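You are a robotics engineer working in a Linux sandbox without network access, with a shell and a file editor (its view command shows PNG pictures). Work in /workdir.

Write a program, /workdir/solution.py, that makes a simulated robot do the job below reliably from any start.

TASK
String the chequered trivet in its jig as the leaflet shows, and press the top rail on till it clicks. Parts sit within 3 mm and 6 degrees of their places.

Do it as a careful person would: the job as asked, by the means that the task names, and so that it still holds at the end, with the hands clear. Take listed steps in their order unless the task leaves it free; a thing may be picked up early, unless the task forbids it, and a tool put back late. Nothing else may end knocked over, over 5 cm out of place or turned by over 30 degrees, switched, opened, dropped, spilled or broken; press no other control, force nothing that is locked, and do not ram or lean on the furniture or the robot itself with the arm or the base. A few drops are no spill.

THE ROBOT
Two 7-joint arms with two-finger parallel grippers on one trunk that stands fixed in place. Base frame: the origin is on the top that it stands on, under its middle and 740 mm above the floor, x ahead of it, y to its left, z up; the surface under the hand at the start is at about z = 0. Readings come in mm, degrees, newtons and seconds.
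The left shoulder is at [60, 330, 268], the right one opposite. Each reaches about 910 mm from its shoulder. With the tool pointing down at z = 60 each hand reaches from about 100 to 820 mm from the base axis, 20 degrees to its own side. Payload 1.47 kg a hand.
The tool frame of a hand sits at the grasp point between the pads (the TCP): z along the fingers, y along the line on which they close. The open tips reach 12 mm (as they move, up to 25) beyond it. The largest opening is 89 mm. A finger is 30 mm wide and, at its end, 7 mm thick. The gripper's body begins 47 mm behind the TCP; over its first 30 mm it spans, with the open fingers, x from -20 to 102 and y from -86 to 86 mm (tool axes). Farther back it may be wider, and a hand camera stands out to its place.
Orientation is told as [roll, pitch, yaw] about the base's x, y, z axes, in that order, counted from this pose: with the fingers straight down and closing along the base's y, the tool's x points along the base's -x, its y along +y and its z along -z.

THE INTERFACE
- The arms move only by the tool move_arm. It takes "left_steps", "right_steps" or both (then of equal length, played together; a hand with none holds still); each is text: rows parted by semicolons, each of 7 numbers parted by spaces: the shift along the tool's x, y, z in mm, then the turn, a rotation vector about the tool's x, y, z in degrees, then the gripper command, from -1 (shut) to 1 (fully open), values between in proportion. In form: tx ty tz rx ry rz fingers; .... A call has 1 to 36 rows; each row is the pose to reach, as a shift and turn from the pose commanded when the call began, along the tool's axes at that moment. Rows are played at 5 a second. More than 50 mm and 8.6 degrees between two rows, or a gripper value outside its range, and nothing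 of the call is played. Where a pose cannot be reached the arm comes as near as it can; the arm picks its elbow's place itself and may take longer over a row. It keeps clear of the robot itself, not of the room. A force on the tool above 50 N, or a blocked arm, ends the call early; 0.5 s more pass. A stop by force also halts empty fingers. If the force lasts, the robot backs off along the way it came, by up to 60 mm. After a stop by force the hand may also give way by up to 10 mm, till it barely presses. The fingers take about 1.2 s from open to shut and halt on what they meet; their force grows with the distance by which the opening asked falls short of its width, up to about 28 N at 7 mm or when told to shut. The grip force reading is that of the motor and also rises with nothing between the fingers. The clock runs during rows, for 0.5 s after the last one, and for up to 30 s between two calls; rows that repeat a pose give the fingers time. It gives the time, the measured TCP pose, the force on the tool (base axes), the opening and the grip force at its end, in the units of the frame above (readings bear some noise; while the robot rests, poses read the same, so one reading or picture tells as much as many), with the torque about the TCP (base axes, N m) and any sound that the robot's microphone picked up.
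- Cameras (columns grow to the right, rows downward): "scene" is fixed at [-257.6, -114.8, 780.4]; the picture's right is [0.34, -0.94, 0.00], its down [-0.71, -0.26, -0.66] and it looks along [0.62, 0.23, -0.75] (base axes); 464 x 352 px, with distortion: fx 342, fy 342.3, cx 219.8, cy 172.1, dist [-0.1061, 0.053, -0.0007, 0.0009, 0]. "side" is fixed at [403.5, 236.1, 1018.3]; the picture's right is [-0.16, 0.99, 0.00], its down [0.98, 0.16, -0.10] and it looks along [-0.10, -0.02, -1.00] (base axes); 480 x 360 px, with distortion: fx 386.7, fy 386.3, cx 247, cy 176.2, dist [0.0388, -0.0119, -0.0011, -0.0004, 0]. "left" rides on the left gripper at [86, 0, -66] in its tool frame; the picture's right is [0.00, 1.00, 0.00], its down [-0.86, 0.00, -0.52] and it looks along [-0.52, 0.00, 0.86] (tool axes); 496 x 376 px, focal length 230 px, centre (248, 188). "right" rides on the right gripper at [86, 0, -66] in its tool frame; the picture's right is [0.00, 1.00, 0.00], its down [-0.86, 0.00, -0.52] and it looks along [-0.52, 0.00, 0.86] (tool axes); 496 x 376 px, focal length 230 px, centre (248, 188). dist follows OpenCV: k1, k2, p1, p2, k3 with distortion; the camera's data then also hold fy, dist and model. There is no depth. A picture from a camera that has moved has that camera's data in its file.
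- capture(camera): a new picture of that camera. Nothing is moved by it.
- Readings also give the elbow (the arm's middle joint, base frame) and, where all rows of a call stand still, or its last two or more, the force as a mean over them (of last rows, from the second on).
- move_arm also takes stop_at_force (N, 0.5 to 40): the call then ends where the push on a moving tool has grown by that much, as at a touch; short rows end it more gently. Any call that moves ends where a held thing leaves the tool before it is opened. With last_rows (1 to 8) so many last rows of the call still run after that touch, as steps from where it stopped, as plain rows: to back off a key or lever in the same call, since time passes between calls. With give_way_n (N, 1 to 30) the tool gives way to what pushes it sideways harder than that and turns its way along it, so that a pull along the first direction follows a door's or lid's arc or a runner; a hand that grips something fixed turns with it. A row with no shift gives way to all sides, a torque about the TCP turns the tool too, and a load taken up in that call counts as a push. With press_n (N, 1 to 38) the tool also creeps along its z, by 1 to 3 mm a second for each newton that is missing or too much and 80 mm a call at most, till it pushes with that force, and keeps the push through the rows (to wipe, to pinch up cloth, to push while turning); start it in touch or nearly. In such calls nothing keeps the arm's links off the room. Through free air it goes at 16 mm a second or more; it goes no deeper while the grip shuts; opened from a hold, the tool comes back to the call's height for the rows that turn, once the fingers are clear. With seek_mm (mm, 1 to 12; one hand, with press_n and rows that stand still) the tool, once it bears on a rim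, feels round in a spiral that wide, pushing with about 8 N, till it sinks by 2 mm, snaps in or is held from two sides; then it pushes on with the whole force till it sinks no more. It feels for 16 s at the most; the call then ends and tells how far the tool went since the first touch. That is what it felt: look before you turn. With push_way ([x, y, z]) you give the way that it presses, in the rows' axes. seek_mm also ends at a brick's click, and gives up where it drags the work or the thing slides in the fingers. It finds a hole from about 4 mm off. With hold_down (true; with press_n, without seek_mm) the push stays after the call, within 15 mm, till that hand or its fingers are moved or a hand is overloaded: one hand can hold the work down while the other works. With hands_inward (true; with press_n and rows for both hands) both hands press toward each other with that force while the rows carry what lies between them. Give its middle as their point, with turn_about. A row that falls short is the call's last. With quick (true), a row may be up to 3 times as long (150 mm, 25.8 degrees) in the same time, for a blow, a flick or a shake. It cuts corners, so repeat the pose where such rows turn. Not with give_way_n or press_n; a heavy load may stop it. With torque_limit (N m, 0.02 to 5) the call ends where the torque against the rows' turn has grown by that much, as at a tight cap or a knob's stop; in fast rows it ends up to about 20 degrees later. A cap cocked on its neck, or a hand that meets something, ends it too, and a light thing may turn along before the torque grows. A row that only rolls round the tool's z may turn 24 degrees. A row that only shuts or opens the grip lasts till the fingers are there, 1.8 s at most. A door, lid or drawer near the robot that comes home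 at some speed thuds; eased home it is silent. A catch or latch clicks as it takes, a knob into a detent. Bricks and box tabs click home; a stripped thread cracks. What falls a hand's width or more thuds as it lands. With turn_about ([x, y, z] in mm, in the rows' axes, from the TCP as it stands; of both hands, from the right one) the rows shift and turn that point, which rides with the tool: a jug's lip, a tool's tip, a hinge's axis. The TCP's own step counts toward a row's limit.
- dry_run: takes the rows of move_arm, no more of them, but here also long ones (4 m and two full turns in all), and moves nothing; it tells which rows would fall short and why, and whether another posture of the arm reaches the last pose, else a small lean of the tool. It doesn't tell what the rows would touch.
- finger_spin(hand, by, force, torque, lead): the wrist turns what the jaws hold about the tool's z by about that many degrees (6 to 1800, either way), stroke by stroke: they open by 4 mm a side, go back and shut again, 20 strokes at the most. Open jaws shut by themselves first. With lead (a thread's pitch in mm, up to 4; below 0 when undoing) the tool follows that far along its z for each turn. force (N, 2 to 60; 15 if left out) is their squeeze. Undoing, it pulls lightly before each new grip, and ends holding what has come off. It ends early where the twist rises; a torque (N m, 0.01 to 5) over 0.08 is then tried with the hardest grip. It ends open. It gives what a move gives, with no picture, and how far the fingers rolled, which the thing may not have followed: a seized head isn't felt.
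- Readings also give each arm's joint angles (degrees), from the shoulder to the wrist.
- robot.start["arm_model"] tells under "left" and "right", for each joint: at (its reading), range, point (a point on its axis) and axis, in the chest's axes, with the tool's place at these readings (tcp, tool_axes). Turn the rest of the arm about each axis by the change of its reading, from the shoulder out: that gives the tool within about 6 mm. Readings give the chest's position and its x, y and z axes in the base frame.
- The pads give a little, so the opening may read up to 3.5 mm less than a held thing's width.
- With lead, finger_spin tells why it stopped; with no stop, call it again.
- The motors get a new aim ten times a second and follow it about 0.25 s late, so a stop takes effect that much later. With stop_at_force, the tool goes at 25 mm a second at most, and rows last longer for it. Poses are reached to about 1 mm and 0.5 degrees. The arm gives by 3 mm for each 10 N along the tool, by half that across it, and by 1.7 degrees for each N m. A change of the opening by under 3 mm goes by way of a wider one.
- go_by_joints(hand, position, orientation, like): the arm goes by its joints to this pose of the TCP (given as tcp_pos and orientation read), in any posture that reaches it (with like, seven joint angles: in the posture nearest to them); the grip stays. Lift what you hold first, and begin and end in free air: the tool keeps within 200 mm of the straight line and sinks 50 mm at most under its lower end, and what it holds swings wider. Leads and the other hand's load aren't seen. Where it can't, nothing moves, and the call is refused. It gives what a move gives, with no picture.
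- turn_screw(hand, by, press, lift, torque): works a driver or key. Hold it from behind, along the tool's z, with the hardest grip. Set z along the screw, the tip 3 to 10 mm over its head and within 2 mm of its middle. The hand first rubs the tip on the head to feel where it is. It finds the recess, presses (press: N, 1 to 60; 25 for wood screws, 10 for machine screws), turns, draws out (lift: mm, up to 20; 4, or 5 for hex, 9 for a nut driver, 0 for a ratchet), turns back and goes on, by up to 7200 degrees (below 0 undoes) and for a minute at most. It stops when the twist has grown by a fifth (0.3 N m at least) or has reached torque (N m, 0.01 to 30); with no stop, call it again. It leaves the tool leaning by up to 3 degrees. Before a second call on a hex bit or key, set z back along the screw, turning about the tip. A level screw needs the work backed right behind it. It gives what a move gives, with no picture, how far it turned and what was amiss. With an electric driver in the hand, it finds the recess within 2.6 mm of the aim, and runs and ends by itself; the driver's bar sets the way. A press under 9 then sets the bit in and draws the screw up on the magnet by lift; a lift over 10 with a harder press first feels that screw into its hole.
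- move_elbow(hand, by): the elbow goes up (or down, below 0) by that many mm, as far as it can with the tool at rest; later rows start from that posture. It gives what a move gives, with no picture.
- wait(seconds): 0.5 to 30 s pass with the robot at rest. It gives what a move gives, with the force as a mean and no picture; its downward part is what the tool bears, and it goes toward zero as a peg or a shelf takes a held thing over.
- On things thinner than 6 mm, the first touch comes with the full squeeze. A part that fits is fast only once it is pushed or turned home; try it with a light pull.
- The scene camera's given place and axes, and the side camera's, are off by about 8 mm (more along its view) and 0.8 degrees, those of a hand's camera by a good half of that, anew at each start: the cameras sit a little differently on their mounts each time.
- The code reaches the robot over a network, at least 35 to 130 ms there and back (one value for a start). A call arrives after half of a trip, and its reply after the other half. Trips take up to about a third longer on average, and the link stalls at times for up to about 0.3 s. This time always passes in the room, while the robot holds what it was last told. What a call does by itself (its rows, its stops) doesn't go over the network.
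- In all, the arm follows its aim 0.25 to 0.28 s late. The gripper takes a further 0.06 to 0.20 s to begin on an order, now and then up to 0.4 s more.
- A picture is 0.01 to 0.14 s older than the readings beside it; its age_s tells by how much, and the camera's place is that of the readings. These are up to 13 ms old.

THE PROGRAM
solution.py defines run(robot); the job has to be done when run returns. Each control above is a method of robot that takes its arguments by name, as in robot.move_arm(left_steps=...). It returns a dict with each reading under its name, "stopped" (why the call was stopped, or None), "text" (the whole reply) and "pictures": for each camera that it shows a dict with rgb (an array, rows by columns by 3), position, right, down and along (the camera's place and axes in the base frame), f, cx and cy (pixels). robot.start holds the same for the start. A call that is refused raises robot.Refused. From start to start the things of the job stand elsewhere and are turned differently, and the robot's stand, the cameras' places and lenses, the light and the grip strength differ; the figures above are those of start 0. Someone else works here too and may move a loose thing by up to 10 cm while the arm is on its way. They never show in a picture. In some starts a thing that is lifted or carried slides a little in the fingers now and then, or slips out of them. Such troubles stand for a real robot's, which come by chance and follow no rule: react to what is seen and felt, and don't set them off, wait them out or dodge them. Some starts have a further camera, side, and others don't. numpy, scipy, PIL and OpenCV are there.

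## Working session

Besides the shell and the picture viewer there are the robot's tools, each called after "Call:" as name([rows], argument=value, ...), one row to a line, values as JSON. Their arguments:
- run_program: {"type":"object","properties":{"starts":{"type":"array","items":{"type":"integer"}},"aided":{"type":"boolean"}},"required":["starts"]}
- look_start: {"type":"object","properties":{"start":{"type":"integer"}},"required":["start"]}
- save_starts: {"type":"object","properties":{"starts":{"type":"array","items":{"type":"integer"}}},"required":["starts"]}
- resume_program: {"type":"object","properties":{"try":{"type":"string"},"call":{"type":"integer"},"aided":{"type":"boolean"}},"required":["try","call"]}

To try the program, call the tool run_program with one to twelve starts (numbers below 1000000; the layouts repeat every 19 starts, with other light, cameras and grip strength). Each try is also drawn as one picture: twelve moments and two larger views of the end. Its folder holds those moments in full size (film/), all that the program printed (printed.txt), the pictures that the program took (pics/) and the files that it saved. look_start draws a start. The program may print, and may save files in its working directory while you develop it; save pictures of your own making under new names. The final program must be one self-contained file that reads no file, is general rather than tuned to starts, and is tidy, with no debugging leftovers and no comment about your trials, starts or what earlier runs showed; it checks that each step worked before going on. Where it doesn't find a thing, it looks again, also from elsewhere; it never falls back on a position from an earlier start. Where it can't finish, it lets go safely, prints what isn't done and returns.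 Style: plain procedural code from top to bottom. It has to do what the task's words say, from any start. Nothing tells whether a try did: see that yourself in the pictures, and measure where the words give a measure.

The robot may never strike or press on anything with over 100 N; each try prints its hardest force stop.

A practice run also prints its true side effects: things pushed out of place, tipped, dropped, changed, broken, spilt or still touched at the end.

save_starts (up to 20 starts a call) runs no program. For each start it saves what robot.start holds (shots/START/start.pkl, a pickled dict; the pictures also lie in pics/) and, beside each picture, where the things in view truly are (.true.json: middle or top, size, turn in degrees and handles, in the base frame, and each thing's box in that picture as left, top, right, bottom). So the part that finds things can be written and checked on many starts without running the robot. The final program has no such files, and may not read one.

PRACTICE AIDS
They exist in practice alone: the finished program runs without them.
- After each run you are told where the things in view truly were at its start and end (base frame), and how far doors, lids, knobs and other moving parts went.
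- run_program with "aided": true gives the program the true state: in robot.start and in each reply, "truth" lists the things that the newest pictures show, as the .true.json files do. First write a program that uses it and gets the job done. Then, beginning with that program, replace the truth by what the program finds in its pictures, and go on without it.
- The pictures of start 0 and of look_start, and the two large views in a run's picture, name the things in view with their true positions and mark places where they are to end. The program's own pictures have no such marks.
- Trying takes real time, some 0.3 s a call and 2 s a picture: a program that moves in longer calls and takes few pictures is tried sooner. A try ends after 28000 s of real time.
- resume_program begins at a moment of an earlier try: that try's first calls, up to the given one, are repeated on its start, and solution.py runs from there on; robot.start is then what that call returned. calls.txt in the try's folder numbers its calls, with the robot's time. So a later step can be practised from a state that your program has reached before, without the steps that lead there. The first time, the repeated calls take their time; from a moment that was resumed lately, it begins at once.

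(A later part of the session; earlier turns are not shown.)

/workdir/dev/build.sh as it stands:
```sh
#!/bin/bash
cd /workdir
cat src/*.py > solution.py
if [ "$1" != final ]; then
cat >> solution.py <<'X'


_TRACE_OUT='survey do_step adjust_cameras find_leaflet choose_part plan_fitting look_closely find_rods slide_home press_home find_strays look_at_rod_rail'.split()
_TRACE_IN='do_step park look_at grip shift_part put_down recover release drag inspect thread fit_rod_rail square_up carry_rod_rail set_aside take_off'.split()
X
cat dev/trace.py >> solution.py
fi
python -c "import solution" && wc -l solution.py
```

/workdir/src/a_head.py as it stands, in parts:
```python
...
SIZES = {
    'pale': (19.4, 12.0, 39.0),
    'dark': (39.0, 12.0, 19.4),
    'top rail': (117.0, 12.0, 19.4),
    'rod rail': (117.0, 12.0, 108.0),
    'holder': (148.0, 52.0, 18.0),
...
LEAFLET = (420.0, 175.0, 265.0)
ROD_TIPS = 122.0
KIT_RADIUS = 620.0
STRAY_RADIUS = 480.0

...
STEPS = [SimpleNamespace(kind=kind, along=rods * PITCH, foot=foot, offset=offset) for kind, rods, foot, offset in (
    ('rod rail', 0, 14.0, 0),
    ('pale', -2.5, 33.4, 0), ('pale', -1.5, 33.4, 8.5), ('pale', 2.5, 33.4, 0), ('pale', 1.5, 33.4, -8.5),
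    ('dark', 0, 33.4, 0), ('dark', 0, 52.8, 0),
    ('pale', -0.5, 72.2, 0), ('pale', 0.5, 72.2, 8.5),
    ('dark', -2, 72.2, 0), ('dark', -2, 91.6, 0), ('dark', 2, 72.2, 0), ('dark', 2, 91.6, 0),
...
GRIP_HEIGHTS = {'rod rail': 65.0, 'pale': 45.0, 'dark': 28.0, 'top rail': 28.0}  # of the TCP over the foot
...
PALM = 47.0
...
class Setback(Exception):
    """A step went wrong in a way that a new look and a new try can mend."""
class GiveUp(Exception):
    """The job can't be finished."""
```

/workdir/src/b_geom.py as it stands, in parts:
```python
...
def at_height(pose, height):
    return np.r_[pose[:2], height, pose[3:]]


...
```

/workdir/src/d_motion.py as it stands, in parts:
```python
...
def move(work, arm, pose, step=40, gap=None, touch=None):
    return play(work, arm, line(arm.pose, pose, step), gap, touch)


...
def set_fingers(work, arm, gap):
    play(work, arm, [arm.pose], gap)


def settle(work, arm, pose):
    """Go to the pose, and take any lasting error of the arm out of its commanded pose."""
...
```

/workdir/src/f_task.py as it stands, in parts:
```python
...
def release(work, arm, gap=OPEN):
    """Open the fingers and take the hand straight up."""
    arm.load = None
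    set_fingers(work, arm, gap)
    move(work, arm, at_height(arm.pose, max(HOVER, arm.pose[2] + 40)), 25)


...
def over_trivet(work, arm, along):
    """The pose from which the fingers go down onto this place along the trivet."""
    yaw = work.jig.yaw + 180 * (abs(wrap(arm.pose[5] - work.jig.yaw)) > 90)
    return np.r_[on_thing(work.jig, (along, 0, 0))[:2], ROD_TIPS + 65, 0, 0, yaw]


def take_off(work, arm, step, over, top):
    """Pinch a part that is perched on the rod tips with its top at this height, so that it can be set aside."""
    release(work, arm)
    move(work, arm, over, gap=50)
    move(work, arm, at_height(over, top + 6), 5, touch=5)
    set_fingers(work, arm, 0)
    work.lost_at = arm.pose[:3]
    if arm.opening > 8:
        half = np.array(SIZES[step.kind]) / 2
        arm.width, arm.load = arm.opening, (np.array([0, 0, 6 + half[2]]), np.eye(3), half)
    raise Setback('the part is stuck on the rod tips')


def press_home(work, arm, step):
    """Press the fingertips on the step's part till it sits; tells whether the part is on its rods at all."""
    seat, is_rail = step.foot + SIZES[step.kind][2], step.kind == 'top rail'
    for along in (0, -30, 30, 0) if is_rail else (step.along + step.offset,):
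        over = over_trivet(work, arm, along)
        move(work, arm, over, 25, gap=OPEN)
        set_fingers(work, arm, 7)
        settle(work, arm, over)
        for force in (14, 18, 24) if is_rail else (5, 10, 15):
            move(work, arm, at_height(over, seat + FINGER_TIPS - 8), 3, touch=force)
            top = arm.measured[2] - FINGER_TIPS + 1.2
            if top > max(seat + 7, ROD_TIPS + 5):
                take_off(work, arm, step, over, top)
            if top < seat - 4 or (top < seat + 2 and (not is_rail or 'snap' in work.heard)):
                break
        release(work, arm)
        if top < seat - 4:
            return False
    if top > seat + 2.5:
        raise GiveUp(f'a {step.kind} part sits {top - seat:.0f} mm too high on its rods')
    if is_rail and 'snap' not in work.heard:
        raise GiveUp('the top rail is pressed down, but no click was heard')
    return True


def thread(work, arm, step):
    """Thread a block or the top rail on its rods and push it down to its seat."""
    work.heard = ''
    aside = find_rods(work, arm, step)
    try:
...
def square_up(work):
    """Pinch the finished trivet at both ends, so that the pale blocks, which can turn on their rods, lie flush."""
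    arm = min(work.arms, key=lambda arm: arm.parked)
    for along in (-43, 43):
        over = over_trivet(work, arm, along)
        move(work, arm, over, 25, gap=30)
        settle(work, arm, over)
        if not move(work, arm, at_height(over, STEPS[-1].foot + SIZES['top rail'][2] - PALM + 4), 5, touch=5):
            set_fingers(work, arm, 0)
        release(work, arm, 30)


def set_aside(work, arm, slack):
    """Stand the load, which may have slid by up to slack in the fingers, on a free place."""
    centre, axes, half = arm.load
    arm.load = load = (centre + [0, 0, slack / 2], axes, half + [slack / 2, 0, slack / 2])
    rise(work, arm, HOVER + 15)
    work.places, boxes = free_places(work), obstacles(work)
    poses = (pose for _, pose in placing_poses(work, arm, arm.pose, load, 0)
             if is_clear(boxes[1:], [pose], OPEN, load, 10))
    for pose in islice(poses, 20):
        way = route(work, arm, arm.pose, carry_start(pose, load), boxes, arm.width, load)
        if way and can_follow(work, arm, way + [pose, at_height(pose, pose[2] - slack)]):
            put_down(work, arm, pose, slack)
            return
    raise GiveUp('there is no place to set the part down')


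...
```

```bash
cd /workdir && cat src/e_look.py; cat dev/exp_over.py; cat dev/trace.py
```

```text
# ---------------------------------------------------------------- looking

def take_view(work, arm):
    return make_view(work.robot.capture(camera=arm.name)['pictures'][arm.name], arm.mount)


def viewing_poses(arm, point, distance):
    """Poses from which the arm's camera sees point from this distance, each with its cost."""
    poses = []
    for twist, pitch in product(range(-150, 151, 30), (20, 5, -10, -25)):
        pose = np.r_[point, 0, pitch, polar(arm, np.r_[point, 0, 0, 0])[0] + 180 + twist]
        pose[:3] -= tool_axes(pose) @ (CAMERA + distance * SIGHT)
        pose[2] = max(pose[2], HOVER)
        poses.append((strain(arm, pose) + ((20 - pitch) / 20) ** 2, pose))
    return [(cost, pose) for cost, pose in poses if cost < np.inf]


def look_at(work, point, distance, arms=None, twist=None):
    """A view of point from the arm and pose that suit best, or None. twist asks for a side to look from."""
    if work.clock > TIME_LIMIT:
        raise GiveUp('the search for a part takes too long')
    choices = []
    for arm in arms or work.arms:
        for cost, pose in viewing_poses(arm, point, distance):
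            wanted, weight = (polar(arm, arm.pose)[2], 120) if twist is None else (twist, 25)
            choices.append((cost + abs(polar(arm, pose)[2] - wanted) / weight + 1.5 * arm.parked, arm, pose))
    boxes = obstacles(work)
    choices = [choice for choice in sorted(choices, key=lambda c: c[0]) if is_clear(boxes, [choice[2]], margin=8)]
    for _, arm, pose in choices[:25]:
        make_room_for(work, arm)
        if try_travel(work, arm, pose):
            return take_view(work, arm)
    return None


def trivet_pixels(work, view):
    """The pixels that show the parts fitted so far."""
    shapes = [make_thing(step.kind, np.add(SIZES[step.kind if number else 'top rail'], (1, 3, 3)),
                         *on_thing(work.jig, (step.along, 0, 0))[:2], work.jig.yaw, step.foot)
              for number, step in enumerate(STEPS[:work.done])]
    return pixels_of(view, map(corners, shapes))


def known_pixels(work, view):
    """The pixels that show the jig, the trivet, the rod rail, its holder or the leaflet."""
    width, depth, height = LEAFLET
    brackets = make_thing('brackets', (142, *BRACKET[1:]), *work.jig.centre[:2], work.jig.yaw)
    shapes = [corners(work.jig), corners(brackets),
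              leaflet_points(work.leaflet, [(u * width, t * depth, t * height) for u in (-0.5, 0.5) for t in (0, 0.6)])]
    shapes += [corners(part) for part in work.parts if part.kind == 'rod rail']
    if work.holder is not None:
        shapes.append(on_thing(work.holder, HOLDER_SHAPE * work.holder.size))
        if work.holder_full:
            shapes.append(corners(make_thing('rail', (117, 12, 38), *work.holder.centre[:2], work.holder.yaw)))
    return pixels_of(view, shapes) | trivet_pixels(work, view)


def find_strays(work, view, base):
    """Rough places of wooden things that are no known part and lie on base: the jig, the holder or None, the table."""
    if base is None:
        odd, floor = view.wood & ~known_pixels(work, view), 0.0
    else:
        top, floor = pixels_of(view, [corners(base)], 0), base.size[2]
        if (top & view.wood).sum() < 500:
            return []
        red, yellow = [image - np.median(image[top & view.wood]) for image in (view.red, view.yellow)]
        odd = top & ((red > 0.05) | ((red > -0.1) & (np.abs(yellow) > 0.12)))
    odd = ndimage.binary_fill_holes(odd & ~trivet_pixels(work, view))
    odd &= ~pixels_of(view, [corners(part) for part in work.parts if part.doubt < 3000])
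    strays = []
    for blob in blobs_of(ndimage.binary_opening(odd, iterations=2)):
        place, area, steepness = measure_blob(view, blob, floor + 15)
        near = np.linalg.norm(place - work.jig.centre) < STRAY_RADIUS
        if near and 110 < area < 4000 and (steepness > 0.94 if floor else steepness > 0.85 and on_table(view, blob)):
            strays.append((area, make_thing('stray', (16, 16, 12), *place[:2], 0, floor)))
    return [stray for _, stray in sorted(strays, key=lambda item: -item[0])]


def shows_table(view, thing):
    """The share of the thing's inside where the view shows bare table instead."""
    inside = np.array(list(product((-0.35, 0, 0.35), (-0.2, 0.2), (-0.2, 0.2)))) * thing.size
    return sample(view.table, project(view, on_thing(thing, inside))).mean()


def take_in(work, view):
    """Bring what is known of the loose things up to date with a view; returns the parts that it shows."""
    if work.holder is None or shows_table(view, work.holder) > 0.15:
        work.holder = None
        score, holder = find_plate(view, 'holder', view.wood & ~known_pixels(work, view))
        near = np.linalg.norm(holder.centre - work.jig.centre) < KIT_RADIUS
        if score > 0.9 and near and fit_outline(view, holder, (5, 3, 2)).match > 0.4:
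            work.holder = holder
    found = find_parts(view, known_pixels(work, view), work.jig)
    work.parts = [part for part in work.parts if part.kind == 'rod rail' or shows_table(view, part) < 0.6]
    for new in found:
        cover = silhouette(view.wood.shape, project(view, corners(new)))
        rivals = [old for old in work.parts if not any(old is other for other in found) and (
            cover & silhouette(cover.shape, project(view, on_thing(old, 0.7 * UNIT_BOX * old.size)))).any()]
        new.tries = max([old.tries for old in rivals], default=0)
        if all(new.doubt < 2 * old.doubt for old in rivals):
            work.parts = [part for part in work.parts if not any(part is old for old in rivals)] + [new]
    for part in work.parts:
        part.doubt *= 1.03
    return found


def locate_jig(work):
    """Find the jig and the leaflet roughly, from the first pictures or else from raised hands."""
    views = [make_view(picture) for picture in work.robot.start['pictures'].values()]
    found = [find_jig(view) for view in views]
    for arm, turn in product(work.arms, (0, 50, 100, 150)):
        if max(score for score, _ in found) > 0.9:
            break
        _, radius, twist = polar(arm, arm.pose)
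        goal = at_height(arm.pose, 400)
        goal[:2] += (SHOULDERS[arm.name] - goal[:2]) * max(0, 1 - 330 / radius)
        goal[5] -= np.sign(twist) * 50 * (turn > 0)
        way = sweep(arm, arm.pose, goal)
        if can_follow(work, arm, way):
            play(work, arm, way, OPEN)
            views += [take_view(work, arm), make_view(work.robot.capture(camera='scene')['pictures']['scene'])]
            found += [find_jig(view) for view in views[-2:]]
    score, work.jig = max(found, key=lambda item: item[0])
    if score < 0.6:
        raise GiveUp('the jig was not found')
    work.leaflet, _ = find_leaflet(work.jig, views)


def survey(work):
    """Look over the table with both hands, and calibrate their cameras on the jig's screws."""
    close, views = [], []
    for arm in sorted(work.arms, key=lambda arm: -np.linalg.norm(SHOULDERS[arm.name] - work.jig.centre[:2])):
        outward = np.sign((SHOULDERS[arm.name] - work.jig.centre[:2]) @ turn_z(work.jig.yaw)[:2, 0])
        side = np.sign(polar(arm, arm.pose)[2])
        views.append((arm, look_at(work, on_thing(work.jig, (250 * outward, 0, 0)), 430, [arm], 110 * side)))
        for twist in (135, 50, -50, -135):
            view = look_at(work, work.jig.centre, 250, [arm], twist * side)
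            score, jig = find_jig(view) if view else (0, None)
            if score > 0.6:
                jig.yaw = work.jig.yaw + wrap(jig.yaw - work.jig.yaw, 180)
                close.append((arm.name, view, find_screws(view, fit_outline(view, jig, (6, 3, 2)), 8)))
                views.append((arm, view))
    for _ in range(2):
        close = [sighting for sighting in close if len(sighting[2]) >= 2]
        if len(close) < 2:
            raise GiveUp('the screws of the jig were not found')
        mounts, _ = adjust_cameras(work.jig, close)
        close = [(name, view, find_screws(view, work.jig, 2.5)) for name, view, _ in close]
    for arm in work.arms:
        arm.mount = mounts.get(arm.name, arm.mount)
    views = [(arm, view) for arm, view in views if view]
    for arm, view in views:
        set_mount(view, arm.mount)
    work.leaflet, _ = find_leaflet(work.jig, [view for _, view in views])
    for _, view in views:
        take_in(work, view)

# ---- experiment: let go of parts right over their rods, a little off, to practise the recovery
_find=find_rods; _rng=[None]
def find_rods(work, arm, step):
    if _rng[0] is None: _rng[0]=np.random.default_rng(int(abs(work.jig.centre[1])*1000))
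    r=_rng[0]
    if not getattr(step,'dropped',0) and r.random()<(0.9 if step.kind=='top rail' else 0.45):
        step.dropped=1
        aside=r.normal(0,2.0,2)
        move(work,arm,foot_pose(work,arm,step,ROD_TIPS+r.uniform(3,16),aside)); _p('DROP',step.kind,_f(aside))
        play(work,arm,[arm.pose],arm.width+4)
        arm.load=None; play(work,arm,[arm.pose],OPEN); work.lost_at=arm.measured[:3]; work.rail_holes=np.zeros(3)
        work.robot.capture(camera='scene')
        _p('landed',*[f"{t['name'].replace('large ','')[:4]}{[int(v) for v in t['centre']]}y{t['yaw']:.0f}t{t['tilt']}" for t in _ST['truth'] if t['tilt']>3 and t['tilt']<177 or (np.hypot(*(np.array(t['centre'])-arm.pose[:3])[:2])<60 and not 40<t['centre'][2]<102 )])
        raise Setback('the part slipped out of the fingers')
    return _find(work,arm,step)


# ======== development wrapper
import time as _t, pickle as _pk, functools as _ft, traceback as _tb
_LOG=[];_F=[None];_ST={'t':0,'truth':[]}
def _f(x):
    if isinstance(x,np.ndarray): return '['+' '.join(f'{v:.1f}' for v in x.ravel())+']'
    if isinstance(x,float): return f'{x:.2f}'
    if isinstance(x,SimpleNamespace):
        if hasattr(x,'name'): return x.name
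        if hasattr(x,'centre'): return f"<{x.kind} {_f(x.centre)} y{x.yaw:.0f} h{x.size[2]:.0f} m{getattr(x,'match',0):.2f} d{getattr(x,'doubt',0):.0f} t{x.tries}>"
        if hasattr(x,'foot'): return f'<{x.kind} {x.along} {x.foot}>'
        if hasattr(x,'way'): return f'<plan {x.arm.name} yaw {x.yaw:.0f} gap {x.gap}>'
        return '.'
    if isinstance(x,(list,tuple)): return '('+','.join(_f(v) for v in x)+')' if len(x)<5 else f'({len(x)})'
    if isinstance(x,dict): return '{'+','.join(f'{k}:{_f(v)}' for k,v in x.items())+'}'
    return str(x)[:200]
def _p(*a): print(f"{_ST['t']:.0f}",*a,file=_F[0],flush=True)
def _wrap(name,enter=False):
    fn=globals()[name]
    def w(*a,**k):
        if enter: _p('>>',name,*[_f(x) for x in a[1:]])
        try: r=fn(*a,**k)
        except Exception as e: _p('!!',name,repr(e)[:200]);raise
        if not enter: _p('<<',name,*[_f(x) for x in a[1:] if not callable(x)],'=',_f(r))
        if name in('survey',):
            W=a[0];_p('jig',_f(W.jig),W.jig.yaw,'leaflet',_f(W.leaflet),'holder',_f(W.holder));_p('parts',*[_f(x) for x in W.parts])
        if name=='do_step':
            _p('truth',*[f"{t['name'].replace('large ','')[:4]}{[int(v) for v in t['centre']]}y{t['yaw']:.0f}t{t['tilt']}" for t in _ST['truth'] if t['centre'][2]>40 and 'leaf' not in t['name']])
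            _pk.dump(_ST['truth'],open('truth.pkl','wb'))
        return r
    globals()[name]=w
for _n in _TRACE_OUT: _wrap(_n)
for _n in _TRACE_IN: _wrap(_n,True)
class _R:
    def __init__(s,r): s.r=r;s.start=r.start;s.Refused=r.Refused;s.n=0
    def __getattr__(s,name):
        def call(**k):
            s.n+=1
            r=getattr(s.r,name)(**k);_ST['t']=r.get('time_s',_ST['t'])
            if r.get('truth'): _ST['truth']=r['truth']
            if name=='move_arm':
                h='left' if 'left_steps' in k else 'right'
                _p(f'  #{s.n} mv',h[0],k[h+'_steps'].count(';')+1,r[h+'_tcp_pos'],r[h+'_orientation'],'F',r[h+'_wrist_force'],'gap',r[h+'_finger_gap'],'J',[round(j) for j in r[h+'_joint angles']],k.get('stop_at_force','') or (f"P{k['press_n']}" if 'press_n' in k else ''),('TOUCH' if 'as much as was' in r['stopped'] else 'STOP '+r['stopped'][:110]) if r['stopped'] else '',('HEARD '+r['heard']) if r.get('heard') else '')
            elif name=='dry_run': _p(f'  #{s.n} dry',r['text'].split('truth')[0][:230].replace('\n',' '))
            elif name=='move_elbow': _p(f'  #{s.n} elbow',k['hand'][0],r[k['hand']+'_elbow'],'J',[round(j) for j in r[k['hand']+'_joint angles']],r['stopped'] or '')
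            else: _p(f'  #{s.n}',name,k)
            return r
        return call
_run=run
def run(robot):
    _F[0]=open('out.txt','w');t0=_t.time();c0=_t.process_time()
    try: _run(_R(robot))
    except Exception: _p(_tb.format_exc());raise
    finally: _p('REAL',round(_t.time()-t0),'CPU',round(_t.process_time()-c0))
```

```bash
cd /workdir && ls runs/ | tail -30; for s in 27 34; do echo == $s; grep -n -E "DROP|landed|press_home|square_up|truth" runs/028_start$s/out.txt | cut -c1-420 | tail -32; done
```

```text
023_start197
023_start198
023_start199
023_start200
023_start201
023_start202
023_start203
024_start203
025_start194
025_start197
025_start199
025_start200
025_start202
025_start203
026_start190
026_start191
026_start192
026_start193
026_start203
027_start23
027_start24
027_start25
027_start27
027_start28
027_start29
028_start27
028_start30
028_start32
028_start33
028_start34
== 27
220:226 truth rod [280, -10, 68]y-90t0 pale[279, -60, 52]y-91t0 pale[279, 19, 52]y180t0 pale[281, 39, 52]y92t0 pale[280, -40, 52]y89t0
239:239 DROP dark [-4.7 -1.3]
243:241 landed dark[351, -6, 8]y-92t98
257:259 << press_home right <dark 0.0 33.4> = True
259:259 truth rod [280, -10, 68]y-90t0 pale[279, -59, 52]y-91t0 pale[279, 19, 52]y180t0 pale[281, 39, 52]y92t0 pale[279, -40, 52]y92t0
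260:259 truth rod [280, -10, 68]y-90t0 pale[279, -59, 52]y-91t0 pale[279, 19, 52]y180t0 pale[281, 39, 52]y92t0 pale[279, -40, 52]y92t0
279:272 DROP dark [-1.2 0.3]
283:275 landed dark[352, -5, 6]y-93t90
296:290 << press_home right <dark 0.0 52.8> = False
330:320 truth rod [280, -10, 68]y-90t0 pale[279, -60, 52]y-90t0 dark[280, -11, 62]y90t0 pale[279, 19, 52]y180t0 pale[280, 38, 52]y92t0 dark[280, -11, 43]y90t0 pale[279, -40, 52]y90t0
331:320 truth rod [280, -10, 68]y-90t0 pale[279, -60, 52]y-90t0 dark[280, -11, 62]y90t0 pale[279, 19, 52]y180t0 pale[280, 38, 52]y92t0 dark[280, -11, 43]y90t0 pale[279, -40, 52]y90t0
390:369 DROP pale [0.6 2.3]
394:371 landed dark[352, -5, 6]y-93t90
407:384 << press_home left <pale -9.75 72.2> = True
409:384 truth rod [280, -10, 68]y-90t0 pale[279, -60, 52]y-90t0 dark[280, -11, 62]y91t0 pale[279, 19, 52]y180t0 pale[280, 38, 52]y92t0 dark[280, -11, 43]y90t0 pale[279, -40, 52]y90t0 pale[281, -20, 91]y-111t0
410:384 truth rod [280, -10, 68]y-90t0 pale[279, -60, 52]y-90t0 dark[280, -11, 62]y91t0 pale[279, 19, 52]y180t0 pale[280, 38, 52]y92t0 dark[280, -11, 43]y90t0 pale[279, -40, 52]y90t0 pale[281, -20, 91]y-111t0
476:441 truth rod [280, -10, 68]y-90t0 pale[279, -60, 52]y-90t0 dark[281, -11, 62]y91t0 pale[279, 19, 52]y180t0 pale[280, 38, 52]y92t0 dark[280, -11, 43]y90t0 pale[279, -40, 52]y90t0 pale[280, -1, 91]y90t0 pale[281, -21, 91]y-101t0
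477:441 truth rod [280, -10, 68]y-90t0 pale[279, -60, 52]y-90t0 dark[281, -11, 62]y91t0 pale[279, 19, 52]y180t0 pale[280, 38, 52]y92t0 dark[280, -11, 43]y90t0 pale[279, -40, 52]y90t0 pale[280, -1, 91]y90t0 pale[281, -21, 91]y-101t0
546:502 truth rod [280, -10, 68]y-90t0 pale[280, -59, 52]y-90t0 dark[281, -10, 62]y91t0 pale[280, 19, 52]y180t0 pale[281, 38, 52]y92t0 dark[281, -10, 43]y90t0 pale[280, -39, 52]y90t0 dark[281, -48, 81]y90t0 pale[280, 1, 91]y88t0 pale[281, -19, 91]y-95t0
547:502 truth rod [280, -10, 68]y-90t0 pale[280, -59, 52]y-90t0 dark[281, -10, 62]y91t0 pale[280, 19, 52]y180t0 pale[281, 38, 52]y92t0 dark[281, -10, 43]y90t0 pale[280, -39, 52]y90t0 dark[281, -48, 81]y90t0 pale[280, 1, 91]y88t0 pale[281, -19, 91]y-95t0
651:596 truth rod [280, -10, 68]y-90t0 pale[280, -59, 52]y-90t0 dark[281, -10, 62]y91t0 pale[280, 19, 52]y180t0 pale[281, 38, 52]y92t0 dark[281, -10, 43]y90t0 pale[280, -39, 52]y90t0 dark[281, -48, 81]y90t0 pale[280, 0, 91]y88t0 pale[281, -19, 91]y-94t0 dark[280, -49, 100]y90t0
652:596 truth rod [280, -10, 68]y-90t0 pale[280, -59, 52]y-90t0 dark[281, -10, 62]y91t0 pale[280, 19, 52]y180t0 pale[281, 38, 52]y92t0 dark[281, -10, 43]y90t0 pale[280, -39, 52]y90t0 dark[281, -48, 81]y90t0 pale[280, 0, 91]y88t0 pale[281, -19, 91]y-94t0 dark[280, -49, 100]y90t0
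718:661 truth rod [280, -10, 68]y-90t0 pale[280, -59, 52]y-90t0 dark[281, -10, 62]y91t0 pale[280, 19, 52]y180t0 dark[280, 29, 81]y90t0 pale[281, 38, 52]y92t0 dark[281, -10, 43]y90t0 pale[280, -39, 52]y90t0 dark[281, -49, 81]y89t0 pale[280, 0, 91]y89t0 pale[280, -20, 91]y-91t0 dark[280, -49, 100]y89t0
719:661 truth rod [280, -10, 68]y-90t0 pale[280, -59, 52]y-90t0 dark[281, -10, 62]y91t0 pale[280, 19, 52]y180t0 dark[280, 29, 81]y90t0 pale[281, 38, 52]y92t0 dark[281, -10, 43]y90t0 pale[280, -39, 52]y90t0 dark[281, -49, 81]y89t0 pale[280, 0, 91]y89t0 pale[280, -20, 91]y-91t0 dark[280, -49, 100]y89t0
819:757 truth rod [280, -10, 68]y-90t0 pale[280, -59, 52]y-90t0 dark[281, -10, 62]y91t0 pale[280, 19, 52]y180t0 dark[280, 29, 81]y89t0 pale[281, 38, 52]y92t0 dark[281, -11, 43]y90t0 pale[280, -39, 52]y90t0 dark[281, -49, 81]y89t0 pale[280, -1, 91]y89t0 dark[280, 28, 100]y-90t180 pale[280, -20, 91]y-91t0 dark[280, -50, 100]y89t0
820:757 truth rod [280, -10, 68]y-90t0 pale[280, -59, 52]y-90t0 dark[281, -10, 62]y91t0 pale[280, 19, 52]y180t0 dark[280, 29, 81]y89t0 pale[281, 38, 52]y92t0 dark[281, -11, 43]y90t0 pale[280, -39, 52]y90t0 dark[281, -49, 81]y89t0 pale[280, -1, 91]y89t0 dark[280, 28, 100]y-90t180 pale[280, -20, 91]y-91t0 dark[280, -50, 100]y89t0
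885:822 DROP top rail [0.9 5.2]
889:824 landed top [273, -9, 130]y90t22
902:836 << press_home right <top rail 0.0 111.0> = False
1112:1011 truth rod [280, -10, 68]y-90t0 pale[280, -59, 52]y-90t0 dark[281, -10, 62]y91t0 pale[280, 19, 52]y180t0 dark[280, 29, 81]y90t0 pale[281, 38, 52]y92t0 dark[281, -11, 43]y90t0 pale[280, -39, 52]y90t0 dark[281, -49, 81]y89t0 pale[279, -1, 91]y89t0 dark[280, 28, 100]y-90t180 pale[280, -20, 91]y-91t0 dark[280, -50, 100]y89t0 top [280, -10, 120]y90t0
1113:1011 truth rod [280, -10, 68]y-90t0 pale[280, -59, 52]y-90t0 dark[281, -10, 62]y91t0 pale[280, 19, 52]y180t0 dark[280, 29, 81]y90t0 pale[281, 38, 52]y92t0 dark[281, -11, 43]y90t0 pale[280, -39, 52]y90t0 dark[281, -49, 81]y89t0 pale[279, -1, 91]y89t0 dark[280, 28, 100]y-90t180 pale[280, -20, 91]y-91t0 dark[280, -50, 100]y89t0 top [280, -10, 120]y90t0
1114:1011 >> square_up
== 34
322:305 << press_home left <dark 0.0 33.4> = True
324:305 truth rod [330, -60, 68]y-90t0 pale[329, -109, 52]y90t0 pale[330, -10, 52]y-40t0 pale[329, -90, 52]y90t0 pale[330, -30, 52]y-93t0 dark[330, -60, 43]y-93t0
325:305 truth rod [330, -60, 68]y-90t0 pale[329, -109, 52]y90t0 pale[330, -10, 52]y-40t0 pale[329, -90, 52]y90t0 pale[330, -30, 52]y-93t0 dark[330, -60, 43]y-93t0
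346:322 DROP dark [-1.3 -1.9]
350:324 landed dark[385, -59, 25]y-54t145
365:341 << press_home left <dark 0.0 52.8> = False
435:397 truth rod [330, -60, 68]y-90t0 pale[330, -109, 52]y90t0 pale[330, -11, 52]y-39t0 dark[331, -61, 62]y-90t180 pale[330, -90, 52]y90t0 pale[330, -31, 52]y-93t0 dark[330, -60, 43]y-90t0
436:397 truth rod [330, -60, 68]y-90t0 pale[330, -109, 52]y90t0 pale[330, -11, 52]y-39t0 dark[331, -61, 62]y-90t180 pale[330, -90, 52]y90t0 pale[330, -31, 52]y-93t0 dark[330, -60, 43]y-90t0
463:424 DROP pale [-1.0 1.0]
467:427 landed pale[266, -67, 50]y-129t28
480:439 << press_home right <pale -9.75 72.2> = False
551:497 truth rod [330, -60, 68]y-90t0 pale[329, -109, 52]y90t0 pale[330, -12, 52]y-36t0 dark[330, -61, 62]y-90t180 pale[330, -71, 91]y90t0 pale[330, -90, 52]y90t0 pale[330, -31, 52]y-92t0 dark[330, -60, 43]y-90t0
552:497 truth rod [330, -60, 68]y-90t0 pale[329, -109, 52]y90t0 pale[330, -12, 52]y-36t0 dark[330, -61, 62]y-90t180 pale[330, -71, 91]y90t0 pale[330, -90, 52]y90t0 pale[330, -31, 52]y-92t0 dark[330, -60, 43]y-90t0
583:524 truth rod [330, -60, 68]y-90t0 pale[329, -109, 52]y90t0 pale[329, -12, 52]y-36t0 pale[331, -50, 91]y-90t0 dark[330, -61, 62]y-90t180 pale[330, -71, 91]y90t0 pale[329, -90, 52]y90t0 pale[330, -31, 52]y-92t0 dark[329, -60, 43]y-90t0
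584:524 truth rod [330, -60, 68]y-90t0 pale[329, -109, 52]y90t0 pale[329, -12, 52]y-36t0 pale[331, -50, 91]y-90t0 dark[330, -61, 62]y-90t180 pale[330, -71, 91]y90t0 pale[329, -90, 52]y90t0 pale[330, -31, 52]y-92t0 dark[329, -60, 43]y-90t0
613:546 truth rod [330, -60, 68]y-90t0 pale[329, -109, 52]y90t0 dark[330, -100, 81]y-90t0 pale[329, -12, 52]y-35t0 pale[331, -51, 91]y-90t0 dark[330, -61, 62]y-90t180 pale[330, -71, 91]y90t0 pale[329, -90, 52]y90t0 pale[330, -31, 52]y-91t0 dark[329, -60, 43]y-90t0
614:546 truth rod [330, -60, 68]y-90t0 pale[329, -109, 52]y90t0 dark[330, -100, 81]y-90t0 pale[329, -12, 52]y-35t0 pale[331, -51, 91]y-90t0 dark[330, -61, 62]y-90t180 pale[330, -71, 91]y90t0 pale[329, -90, 52]y90t0 pale[330, -31, 52]y-91t0 dark[329, -60, 43]y-90t0
674:590 truth rod [330, -60, 68]y-90t0 pale[329, -108, 52]y90t0 dark[330, -99, 81]y-90t0 pale[329, -11, 52]y-35t0 pale[330, -50, 91]y-90t0 dark[330, -60, 62]y-90t180 pale[330, -69, 91]y90t0 dark[330, -98, 100]y-90t0 pale[329, -89, 52]y90t0 pale[330, -31, 52]y-91t0 dark[329, -60, 43]y-90t0
675:590 truth rod [330, -60, 68]y-90t0 pale[329, -108, 52]y90t0 dark[330, -99, 81]y-90t0 pale[329, -11, 52]y-35t0 pale[330, -50, 91]y-90t0 dark[330, -60, 62]y-90t180 pale[330, -69, 91]y90t0 dark[330, -98, 100]y-90t0 pale[329, -89, 52]y90t0 pale[330, -31, 52]y-91t0 dark[329, -60, 43]y-90t0
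694:607 DROP dark [-2.8 -1.2]
698:610 landed
712:624 << press_home right <dark 39.0 72.2> = True
714:624 truth rod [330, -60, 68]y-90t0 pale[329, -108, 52]y90t0 dark[330, -99, 81]y-90t0 pale[329, -11, 52]y-36t0 dark[330, -21, 81]y-90t0 pale[330, -50, 91]y-90t0 dark[330, -60, 62]y-90t180 pale[330, -69, 91]y90t0 dark[330, -98, 100]y-90t0 pale[329, -89, 52]y90t0 pale[330, -31, 52]y-91t0 dark[329, -60, 43]y-90t0
715:624 truth rod [330, -60, 68]y-90t0 pale[329, -108, 52]y90t0 dark[330, -99, 81]y-90t0 pale[329, -11, 52]y-36t0 dark[330, -21, 81]y-90t0 pale[330, -50, 91]y-90t0 dark[330, -60, 62]y-90t180 pale[330, -69, 91]y90t0 dark[330, -98, 100]y-90t0 pale[329, -89, 52]y90t0 pale[330, -31, 52]y-91t0 dark[329, -60, 43]y-90t0
783:685 truth rod [330, -60, 68]y-90t0 pale[329, -109, 52]y90t0 dark[330, -100, 81]y-90t0 pale[329, -12, 52]y-35t0 dark[330, -22, 81]y-90t0 pale[330, -51, 91]y-90t0 dark[330, -61, 62]y-90t180 pale[330, -71, 91]y90t0 dark[330, -100, 100]y-90t0 pale[329, -90, 52]y90t0 dark[331, -22, 100]y-90t0 pale[330, -31, 52]y-91t0 dark[329, -60, 43]y-90t0
784:685 truth rod [330, -60, 68]y-90t0 pale[329, -109, 52]y90t0 dark[330, -100, 81]y-90t0 pale[329, -12, 52]y-35t0 dark[330, -22, 81]y-90t0 pale[330, -51, 91]y-90t0 dark[330, -61, 62]y-90t180 pale[330, -71, 91]y90t0 dark[330, -100, 100]y-90t0 pale[329, -90, 52]y90t0 dark[331, -22, 100]y-90t0 pale[330, -31, 52]y-91t0 dark[329, -60, 43]y-90t0
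804:702 DROP top rail [0.9 -3.3]
808:704 landed top [336, -58, 130]y-90t21
821:714 << press_home right <top rail 0.0 111.0> = False
1015:866 truth rod [330, -60, 68]y-90t0 pale[329, -108, 52]y90t0 dark[330, -99, 81]y-90t0 pale[329, -11, 52]y-35t0 dark[330, -21, 81]y-90t0 pale[330, -50, 91]y-90t0 dark[330, -60, 62]y-90t180 pale[330, -70, 91]y90t0 dark[330, -99, 100]y-90t0 pale[329, -89, 52]y90t0 dark[330, -21, 100]y-90t0 pale[330, -31, 52]y-91t0 dark[329, -60, 43]y-90t0 top [330, -60, 120]y90t0
1016:866 truth rod [330, -60, 68]y-90t0 pale[329, -108, 52]y90t0 dark[330, -99, 81]y-90t0 pale[329, -11, 52]y-35t0 dark[330, -21, 81]y-90t0 pale[330, -50, 91]y-90t0 dark[330, -60, 62]y-90t180 pale[330, -70, 91]y90t0 dark[330, -99, 100]y-90t0 pale[329, -89, 52]y90t0 dark[330, -21, 100]y-90t0 pale[330, -31, 52]y-91t0 dark[329, -60, 43]y-90t0 top [330, -60, 120]y90t0
1017:866 >> square_up
```

```bash
cd /workdir && cat src/b_geom.py; cat dev/ev.py; cat dev/mont.py
```

```text
# ---------------------------------------------------------------- geometry

def turn_z(yaw):
    c, s = np.cos(np.radians(yaw)), np.sin(np.radians(yaw))
    return np.array([[c, -s, 0], [s, c, 0], [0, 0, 1]])


def wrap(angle, period=360):
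    return (angle + period / 2) % period - period / 2


def bearing(vector):
    return np.degrees(np.arctan2(vector[1], vector[0]))


def make_thing(kind, size, x, y, yaw, floor=0.0):
    """A box that stands on the height floor, with its length along yaw."""
    return SimpleNamespace(kind=kind, size=np.array(size, float), yaw=float(yaw), tries=0, doubt=0.0,
                           centre=np.array([x, y, floor + size[2] / 2]))


def on_thing(thing, points):
    """Base coordinates of points given in the thing's own frame."""
    return thing.centre + np.asarray(points, float) @ turn_z(thing.yaw).T


def corners(thing):
    return on_thing(thing, UNIT_BOX * thing.size)


def leaflet_points(leaflet, points):
    """Base coordinates of (along, behind, up) points, counted from the middle of the leaflet's front edge."""
    return np.r_[leaflet[:2], 0] + np.asarray(points, float) @ turn_z(leaflet[2]).T


def tool_axes(pose):
    """The tool's x, y and z as columns."""
    return Rotation.from_euler('xyz', pose[3:], degrees=True).as_matrix() * [-1, 1, -1]


def at_height(pose, height):
    return np.r_[pose[:2], height, pose[3:]]


def line(start, goal, step):
    """Poses on the straight way to goal, without start."""
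    change = np.r_[(goal - start)[:3], wrap((goal - start)[3:])]
    count = int(np.ceil(max(np.linalg.norm(change[:3]) / step, np.abs(change[3:]).sum() / 8, 1e-3)))
    return [start + change * k / count for k in range(1, count + 1)]


def box_of(thing, margin=0.0):
    """A box as its centre, its axes in rows and its half sizes."""
    return thing.centre, turn_z(thing.yaw).T, thing.size / 2 + margin


def hand_boxes(pose, gap, load=None):
    """Boxes round the fingers, their links, the body, the camera, the wrist and a load given in the tool's frame."""
    half, axes = gap / 2, tool_axes(pose)
    finger = [(-16, 16, half, half + 7.5, 14, FINGER_TIPS), (-16, 16, half, half + 15, -14, 14),
              (-17, 17, half, half + 36, -30, -14), (-17, 17, half, half + 54, -52, -30)]
    spans = np.array(finger + [(x0, x1, -y1, -y0, z0, z1) for x0, x1, y0, y1, z0, z1 in finger] + [
        (-24, 35, -56, 56, -90, -PALM), (-60, 40, -56, 56, -200, -83), (30, 113, -18, 18, -100, -62),
        (-85, 85, -85, 85, -320, -200)], float).reshape(-1, 3, 2)
    boxes = [(pose[:3] + axes @ span.mean(1), axes.T, (span[:, 1] - span[:, 0]) / 2) for span in spans]
    if load is not None:
        boxes.append((pose[:3] + axes @ load[0], load[1] @ axes.T, load[2]))
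    return boxes


def in_tool_frame(box, pose):
    axes = tool_axes(pose)
    return (box[0] - pose[:3]) @ axes, box[1] @ axes, box[2]


def separation(boxes, others):
    """The least clear distance between two sets of boxes along a separating axis; below 0 where they overlap."""
    (centre_a, axes_a, half_a), (centre_b, axes_b, half_b) = [map(np.array, zip(*group)) for group in (boxes, others)]
    apart = centre_b[None] - centre_a[:, None]
    reach = np.linalg.norm(half_a, axis=1)[:, None, None] + half_b[None]
    a, b = np.nonzero((np.abs(np.einsum('bij,abj->abi', axes_b, apart)) < reach + 70).all(-1))
    if not len(a):
        return 70.0
    crossed = np.cross(axes_a[a][:, :, None], axes_b[b][:, None]).reshape(-1, 9, 3)
    tests = np.concatenate([axes_a[a], axes_b[b], crossed], 1)
    lengths = np.linalg.norm(tests, axis=-1)
    gaps = np.abs(np.einsum('nkj,nj->nk', tests, apart[a, b]))
    for axes, half in ((axes_a[a], half_a[a]), (axes_b[b], half_b[b])):
        gaps -= np.einsum('nki,ni->nk', np.abs(np.einsum('nkj,nij->nki', tests, axes)), half)
    return np.where(lengths > 0.05, gaps / np.maximum(lengths, 0.05), -np.inf).max(1).min()
import sys,re,glob
def short(l):
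    l=re.sub(r' J \[[^]]*\]','',l); l=re.sub(r' F \[[^]]*\]','',l); l=l.replace(', ',',').replace('  ',' ')
    l=re.sub(r'STOP stopped in row (\d+).*left the tool.*',r'SLIP row \1',l)
    return l.strip()[:int(sys.argv[4]) if len(sys.argv)>4 else 150]
for f in sorted(glob.glob(sys.argv[1]+'/out.txt')):
    L=[l for l in open(f) if ' dry ' not in l and ' capture ' not in l and 'plan_fitting' not in l]
    last=-9
    for i,l in enumerate(L):
        if '!!' in l or 'SLIP' in short(l) or ('>> recover' in l and i<len(L)-12):
            if i-last>4 and 'GiveUp' not in l:
                print('==',f)
                for m in L[max(0,i-int(sys.argv[2])):i+1]: print(short(m))
                k=[m for m in L[i:i+25] if 'choose_part' in m or 'look_closely' in m][:int(sys.argv[3])]
                for m in k: print('   ',short(m))
            last=i
import sys,cv2,numpy as np,os
def mont(files,out,scale=1.5,cols=2,rot=False,gamma=1.0,crop=None):
    ims=[]
    for f in files:
        im=cv2.imread(f) if isinstance(f,str) else f
        if crop: im=im[crop[1]:crop[3],crop[0]:crop[2]]
        if rot: im=im[::-1,::-1]
        im=cv2.resize(im,None,fx=scale,fy=scale,interpolation=cv2.INTER_CUBIC)
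        if gamma!=1: im=(255*(im/255.)**gamma).astype(np.uint8)
        im=im.copy()
        if isinstance(f,str): cv2.putText(im,os.path.basename(f),(4,14),0,.45,(0,255,255),1)
        ims.append(im)
    h=max(i.shape[0] for i in ims);w=max(i.shape[1] for i in ims)
    ims=[cv2.copyMakeBorder(i,0,h-i.shape[0],0,w-i.shape[1],0) for i in ims]
    while len(ims)%cols: ims.append(np.zeros_like(ims[0]))
    cv2.imwrite(out,np.vstack([np.hstack(ims[i:i+cols]) for i in range(0,len(ims),cols)]))
if __name__=='__main__':
    import argparse
    a=argparse.ArgumentParser();a.add_argument('files',nargs='+');a.add_argument('-o',default='/workdir/v/m.png');a.add_argument('-s',type=float,default=1.5);a.add_argument('-c',type=int,default=2);a.add_argument('-r',action='store_true');a.add_argument('-g',type=float,default=1);a.add_argument('--crop',type=int,nargs=4)
    x=a.parse_args();mont(x.files,x.o,x.s,x.c,x.r,x.g,x.crop)
```

```bash
cd /workdir && for d in runs/023_start* runs/027_start* runs/028_start*; do echo -n "$d: "; awk '/>> square_up/{f=1} f' $d/out.txt | grep -o "gap [0-9.]*" | awk '$2<25{printf "%s ", $2}'; echo; done; awk '/>> square_up/{f=1} f' runs/028_start34/out.txt | cut -c1-200 | head -20
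```

```text
runs/023_start194: 12.3 12.9 23.9 23.9 
runs/023_start195: 12.3 12.3 24.1 24.1 
runs/023_start196: 12.5 12.2 24.1 24.1 
runs/023_start197: 12.5 12.5 24.0 24.0 
runs/023_start198: 12.9 12.3 23.8 23.8 
runs/023_start199: 12.8 12.5 23.9 23.9 
runs/023_start200: 
runs/023_start201: 12.3 12.7 24.1 24.1 
runs/023_start202: 12.5 12.1 23.9 23.9 
runs/023_start203: 
runs/027_start23: 12.2 12.5 23.9 23.9 
runs/027_start24: 12.4 12.5 23.9 23.9 
runs/027_start25: 12.4 12.3 24.0 24.0 
runs/027_start27: 
runs/027_start28: 12.7 12.0 23.9 23.9 
runs/027_start29: 12.5 12.6 24.0 24.0 
runs/028_start27: 12.5 19.4 24.5 24.5 
runs/028_start30: 
runs/028_start32: 12.3 12.4 24.1 
runs/028_start33: 12.4 12.3 23.8 23.8 
runs/028_start34: 12.7 21.9 23.7 23.7 
866 >> square_up
867   #664 mv r 2 [329.9, -104.5, 188.0] [-0.2, 0.1, -90.0] F [0.1, -0.5, 0.3] gap 29.7 J [23, -21, 16, 144, 7, 57, -56]   
868   #665 mv r 1 [330.1, -104.0, 188.0] [-0.2, 0.0, -90.0] F [0.8, -0.5, -0.5] gap 29.7 J [23, -21, 16, 144, 7, 57, -56]   
872   #666 mv r 20 [330.1, -102.1, 87.7] [-0.3, 0.0, -90.0] F [-0.4, 0.1, 0.3] gap 29.7 J [22, -8, 18, 151, 5, 36, -53] 5  
874   #667 mv r 1 [330.1, -102.1, 87.7] [-0.2, 0.0, -90.0] F [0.1, 0.0, 0.2] gap 12.7 J [22, -8, 18, 151, 4, 36, -53]   
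874 >> release right 30
875   #668 mv r 1 [330.1, -102.1, 87.7] [-0.2, 0.0, -90.0] F [-1.0, 0.5, -0.2] gap 30.1 J [22, -8, 18, 151, 4, 36, -53]   
876   #669 mv r 4 [330.8, -101.8, 175.6] [-0.2, 0.1, -90.0] F [0.7, -0.5, -0.5] gap 30.1 J [23, -19, 16, 145, 7, 54, -56]   
878   #670 mv r 4 [330.3, -14.7, 186.8] [-0.2, -0.1, -89.9] F [0.0, 0.5, 0.0] gap 30.1 J [25, -8, 23, 132, 4, 56, -44]   
878   #671 mv r 1 [330.3, -15.6, 186.5] [-0.2, 0.0, -90.0] F [0.0, -0.4, -0.7] gap 30.1 J [25, -8, 23, 132, 4, 56, -44]   
879   #672 mv r 1 [331.0, -17.0, 187.5] [-0.2, 0.0, -90.0] F [0.2, 0.0, 0.2] gap 30.1 J [25, -8, 23, 132, 4, 56, -44]   
884   #673 mv r 20 [330.4, -16.3, 87.3] [-0.2, 0.0, -90.0] F [0.2, 1.6, 0.4] gap 30.1 J [25, 3, 24, 139, -2, 38, -40] 5  
885   #674 mv r 1 [330.6, -16.7, 87.1] [0.2, -0.2, -90.0] F [0.0, 0.5, 0.2] gap 21.9 J [25, 3, 24, 139, -3, 38, -39]   
885 >> release right 30
886   #675 mv r 1 [330.6, -16.7, 87.0] [0.2, -0.2, -90.0] F [0.0, -0.8, 0.1] gap 29.8 J [25, 3, 24, 139, -3, 38, -39]   
888   #676 mv r 4 [328.8, -15.0, 173.9] [0.2, -0.2, -90.0] F [-0.6, 0.2, -0.6] gap 29.8 J [26, -7, 24, 134, 3, 53, -43]   
888 >> recover
889   #677 mv r 1 [329.0, -14.9, 174.1] [0.2, -0.2, -90.0] F [-0.5, -1.0, -0.4] gap 37.3 J [26, -7, 24, 134, 3, 53, -43]   
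889   #678 dry every row is in reach
890   #679 mv r 1 [329.0, -14.8, 174.1] [0.2, -0.2, -90.0] F [0.1, -0.6, -0.2] gap 37.3 J [26, -7, 24, 134, 3, 53, -43]   
```

```bash
cd /workdir && grep -v " dry " runs/028_start30/out.txt | grep -n -E "DROP|landed|>>|<<|!!" | cut -c1-200 | sed -n '1,400p' | awk '/DROP/{n++} {print}' | tail -75 | head -50
```

```text
826:796 << choose_part pale = <pale [59.8 -34.9 6.0] y133 h12 m0.83 d13929 t0>
827:796 >> look_at [59.8 -34.9 6.0] 250
832:804 << look_closely . <pale [59.8 -34.9 6.0] y133 h12 m0.83 d13929 t1> = None
833:804 >> inspect [330.0 -10.2 0.0] 400 (<jig [330.0 -10.2 7.0] y90 h14 m0.00 d0 t0>) None
834:804 >> look_at [330.0 -10.2 0.0] 400
837:807 << find_strays . <jig [330.0 -10.2 7.0] y90 h14 m0.00 d0 t0> = ()
838:807 >> inspect [330.0 -310.2 0.0] 400 (<jig [330.0 -10.2 7.0] y90 h14 m0.00 d0 t0>) None
839:807 >> look_at [330.0 -310.2 0.0] 400
842:811 << find_strays . <jig [330.0 -10.2 7.0] y90 h14 m0.00 d0 t0> = ()
843:811 >> inspect [329.9 289.8 0.0] 400 (<jig [330.0 -10.2 7.0] y90 h14 m0.00 d0 t0>) None
844:811 >> look_at [329.9 289.8 0.0] 400
848:817 << find_strays . <jig [330.0 -10.2 7.0] y90 h14 m0.00 d0 t0> = ()
849:817 << choose_part pale = <pale [60.1 -35.5 6.0] y132 h12 m0.76 d16973 t0>
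850:817 >> look_at [60.1 -35.5 6.0] 250
855:824 << look_closely . <pale [60.1 -35.5 6.0] y132 h12 m0.76 d16973 t1> = None
856:824 >> inspect [330.0 -10.2 0.0] 400 (<jig [330.0 -10.2 7.0] y90 h14 m0.00 d0 t0>) None
857:824 >> look_at [330.0 -10.2 0.0] 400
861:827 << find_strays . <jig [330.0 -10.2 7.0] y90 h14 m0.00 d0 t0> = ()
862:827 >> inspect [330.0 -310.2 0.0] 400 (<jig [330.0 -10.2 7.0] y90 h14 m0.00 d0 t0>) None
863:827 >> look_at [330.0 -310.2 0.0] 400
866:831 << find_strays . <jig [330.0 -10.2 7.0] y90 h14 m0.00 d0 t0> = ()
867:831 >> inspect [329.9 289.8 0.0] 400 (<jig [330.0 -10.2 7.0] y90 h14 m0.00 d0 t0>) None
868:831 >> look_at [329.9 289.8 0.0] 400
872:837 << find_strays . <jig [330.0 -10.2 7.0] y90 h14 m0.00 d0 t0> = ()
873:837 << choose_part pale = <pale [60.2 -35.5 6.0] y131 h12 m0.76 d16068 t0>
874:837 >> look_at [60.2 -35.5 6.0] 250
879:845 << look_closely . <pale [60.2 -35.5 6.0] y131 h12 m0.76 d16068 t1> = None
880:845 >> inspect [330.0 -10.2 0.0] 400 (<jig [330.0 -10.2 7.0] y90 h14 m0.00 d0 t0>) None
881:845 >> look_at [330.0 -10.2 0.0] 400
884:848 << find_strays . <jig [330.0 -10.2 7.0] y90 h14 m0.00 d0 t0> = ()
885:848 >> inspect [330.0 -310.2 0.0] 400 (<jig [330.0 -10.2 7.0] y90 h14 m0.00 d0 t0>) None
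886:848 >> look_at [330.0 -310.2 0.0] 400
889:852 << find_strays . <jig [330.0 -10.2 7.0] y90 h14 m0.00 d0 t0> = ()
890:852 >> inspect [329.9 289.8 0.0] 400 (<jig [330.0 -10.2 7.0] y90 h14 m0.00 d0 t0>) None
891:852 >> look_at [329.9 289.8 0.0] 400
895:858 << find_strays . <jig [330.0 -10.2 7.0] y90 h14 m0.00 d0 t0> = ()
896:858 << choose_part pale = <pale [60.2 -35.7 6.0] y131 h12 m0.77 d11725 t0>
897:858 >> look_at [60.2 -35.7 6.0] 250
902:865 << look_closely . <pale [60.2 -35.7 6.0] y131 h12 m0.77 d11725 t1> = None
903:865 >> inspect [330.0 -10.2 0.0] 400 (<jig [330.0 -10.2 7.0] y90 h14 m0.00 d0 t0>) None
904:865 >> look_at [330.0 -10.2 0.0] 400
908:868 << find_strays . <jig [330.0 -10.2 7.0] y90 h14 m0.00 d0 t0> = ()
909:868 >> inspect [330.0 -310.2 0.0] 400 (<jig [330.0 -10.2 7.0] y90 h14 m0.00 d0 t0>) None
910:868 >> look_at [330.0 -310.2 0.0] 400
913:871 << find_strays . <jig [330.0 -10.2 7.0] y90 h14 m0.00 d0 t0> = ()
914:871 >> inspect [329.9 289.8 0.0] 400 (<jig [330.0 -10.2 7.0] y90 h14 m0.00 d0 t0>) None
915:871 >> look_at [329.9 289.8 0.0] 400
919:877 << find_strays . <jig [330.0 -10.2 7.0] y90 h14 m0.00 d0 t0> = ()
920:877 << choose_part pale = <pale [60.2 -35.6 6.0] y132 h12 m0.80 d13999 t0>
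921:877 >> look_at [60.2 -35.6 6.0] 250
```

```bash
cd /workdir && python - <<'E'
import re
p='src/f_task.py'; s=open(p).read()
old=s[s.index("def take_off("):s.index("def press_home(")]
new='''def pinch(work, arm, along, height, gap=30):
    """Go down over the trivet to this height and shut the fingers across it; tells whether they got there."""
    over = over_trivet(work, arm, along)
    move(work, arm, over, 25, gap=gap)
    settle(work, arm, over)
    blocked = move(work, arm, at_height(over, height), 5, touch=5)
    if not blocked:
        set_fingers(work, arm, 0)
    return not blocked


def take_off(work, arm, step, foot, reason):
    """Keep hold of the pinched part, whose foot is at this height, so that it is set aside and fitted anew."""
    work.lost_at = arm.pose[:3]
    if 8 < arm.opening < arm.gap_before:
        pass
    raise Setback(reason)


'''
print(old)
E
grep -n "take_off" -r src dev/build.sh
```

```text
def take_off(work, arm, step, over, top):
    """Pinch a part that is perched on the rod tips with its top at this height, so that it can be set aside."""
    release(work, arm)
    move(work, arm, over, gap=50)
    move(work, arm, at_height(over, top + 6), 5, touch=5)
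    set_fingers(work, arm, 0)
    work.lost_at = arm.pose[:3]
    if arm.opening > 8:
        half = np.array(SIZES[step.kind]) / 2
        arm.width, arm.load = arm.opening, (np.array([0, 0, 6 + half[2]]), np.eye(3), half)
    raise Setback('the part is stuck on the rod tips')



src/f_task.py:409:def take_off(work, arm, step, over, top):
src/f_task.py:434:                take_off(work, arm, step, over, top)
dev/build.sh:9:_TRACE_IN='do_step park look_at grip shift_part put_down recover release drag inspect thread fit_rod_rail square_up carry_rod_rail set_aside take_off'.split()
```

```bash
cd /workdir && python - <<'E'
p='src/f_task.py'; s=open(p).read()
old=s[s.index("def take_off("):s.index("def press_home(")]
new='''def pinch(work, arm, along, height, gap):
    """Go down over this place along the trivet, to this height or to a touch, and shut the fingers."""
    over = over_trivet(work, arm, along)
    move(work, arm, over, 25, gap=gap)
    settle(work, arm, over)
    move(work, arm, at_height(over, height), 5, touch=5)
    set_fingers(work, arm, 0)


def take_off(work, arm, step, top, reason):
    """Keep hold of a pinched part that sits wrong, with its top at this height, so that it is set aside."""
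    work.lost_at = arm.pose[:3]
    if arm.opening > 8:
        half = np.array(SIZES[step.kind]) / 2
        arm.width, arm.load = arm.opening, (np.array([0, 0, arm.pose[2] - top + half[2]]), np.eye(3), half)
    raise Setback(reason)


'''
s=s.replace(old,new)
s=s.replace('''                take_off(work, arm, step, over, top)
''','''                release(work, arm)
                pinch(work, arm, along, top + 6, 50)
                take_off(work, arm, step, top, 'the part is stuck on the rod tips')
''')
s=s.replace('''        raise GiveUp('the top rail is pressed down, but no click was heard')
    return True
''','''        raise GiveUp('the top rail is pressed down, but no click was heard')
    if step.kind == 'pale':
        pinch(work, arm, along, step.foot + GRIP_HEIGHTS['pale'], 30)
        if arm.opening > FLUSH:
            take_off(work, arm, step, seat, 'the block sits turned on its rod')
        release(work, arm, 30)
    return True
''')
old=s[s.index("    for along in (-43, 43):"):s.index("def set_aside(")]
new='''    for along in (-43, 43):
        pinch(work, arm, along, STEPS[-1].foot + SIZES['top rail'][2] - PALM + 4, 30)
        thickness = arm.opening
        release(work, arm, 30)
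        if thickness > FLUSH:
            raise GiveUp('a pale block stays turned on its rod')


'''
s=s.replace(old,new)
open(p,'w').write(s)
p='src/a_head.py'; s=open(p).read()
s=s.replace("ROD_TIPS = 122.0\n","ROD_TIPS = 122.0\nFLUSH = 13.8  # the most that the fingers read across blocks that lie in the trivet's plane\n")
open(p,'w').write(s)
E
sed -i 's/set_aside take_off/set_aside take_off pinch/' dev/build.sh; dev/build.sh && cat dev/exp_over.py >> solution.py
```

```text
1505 solution.py
```

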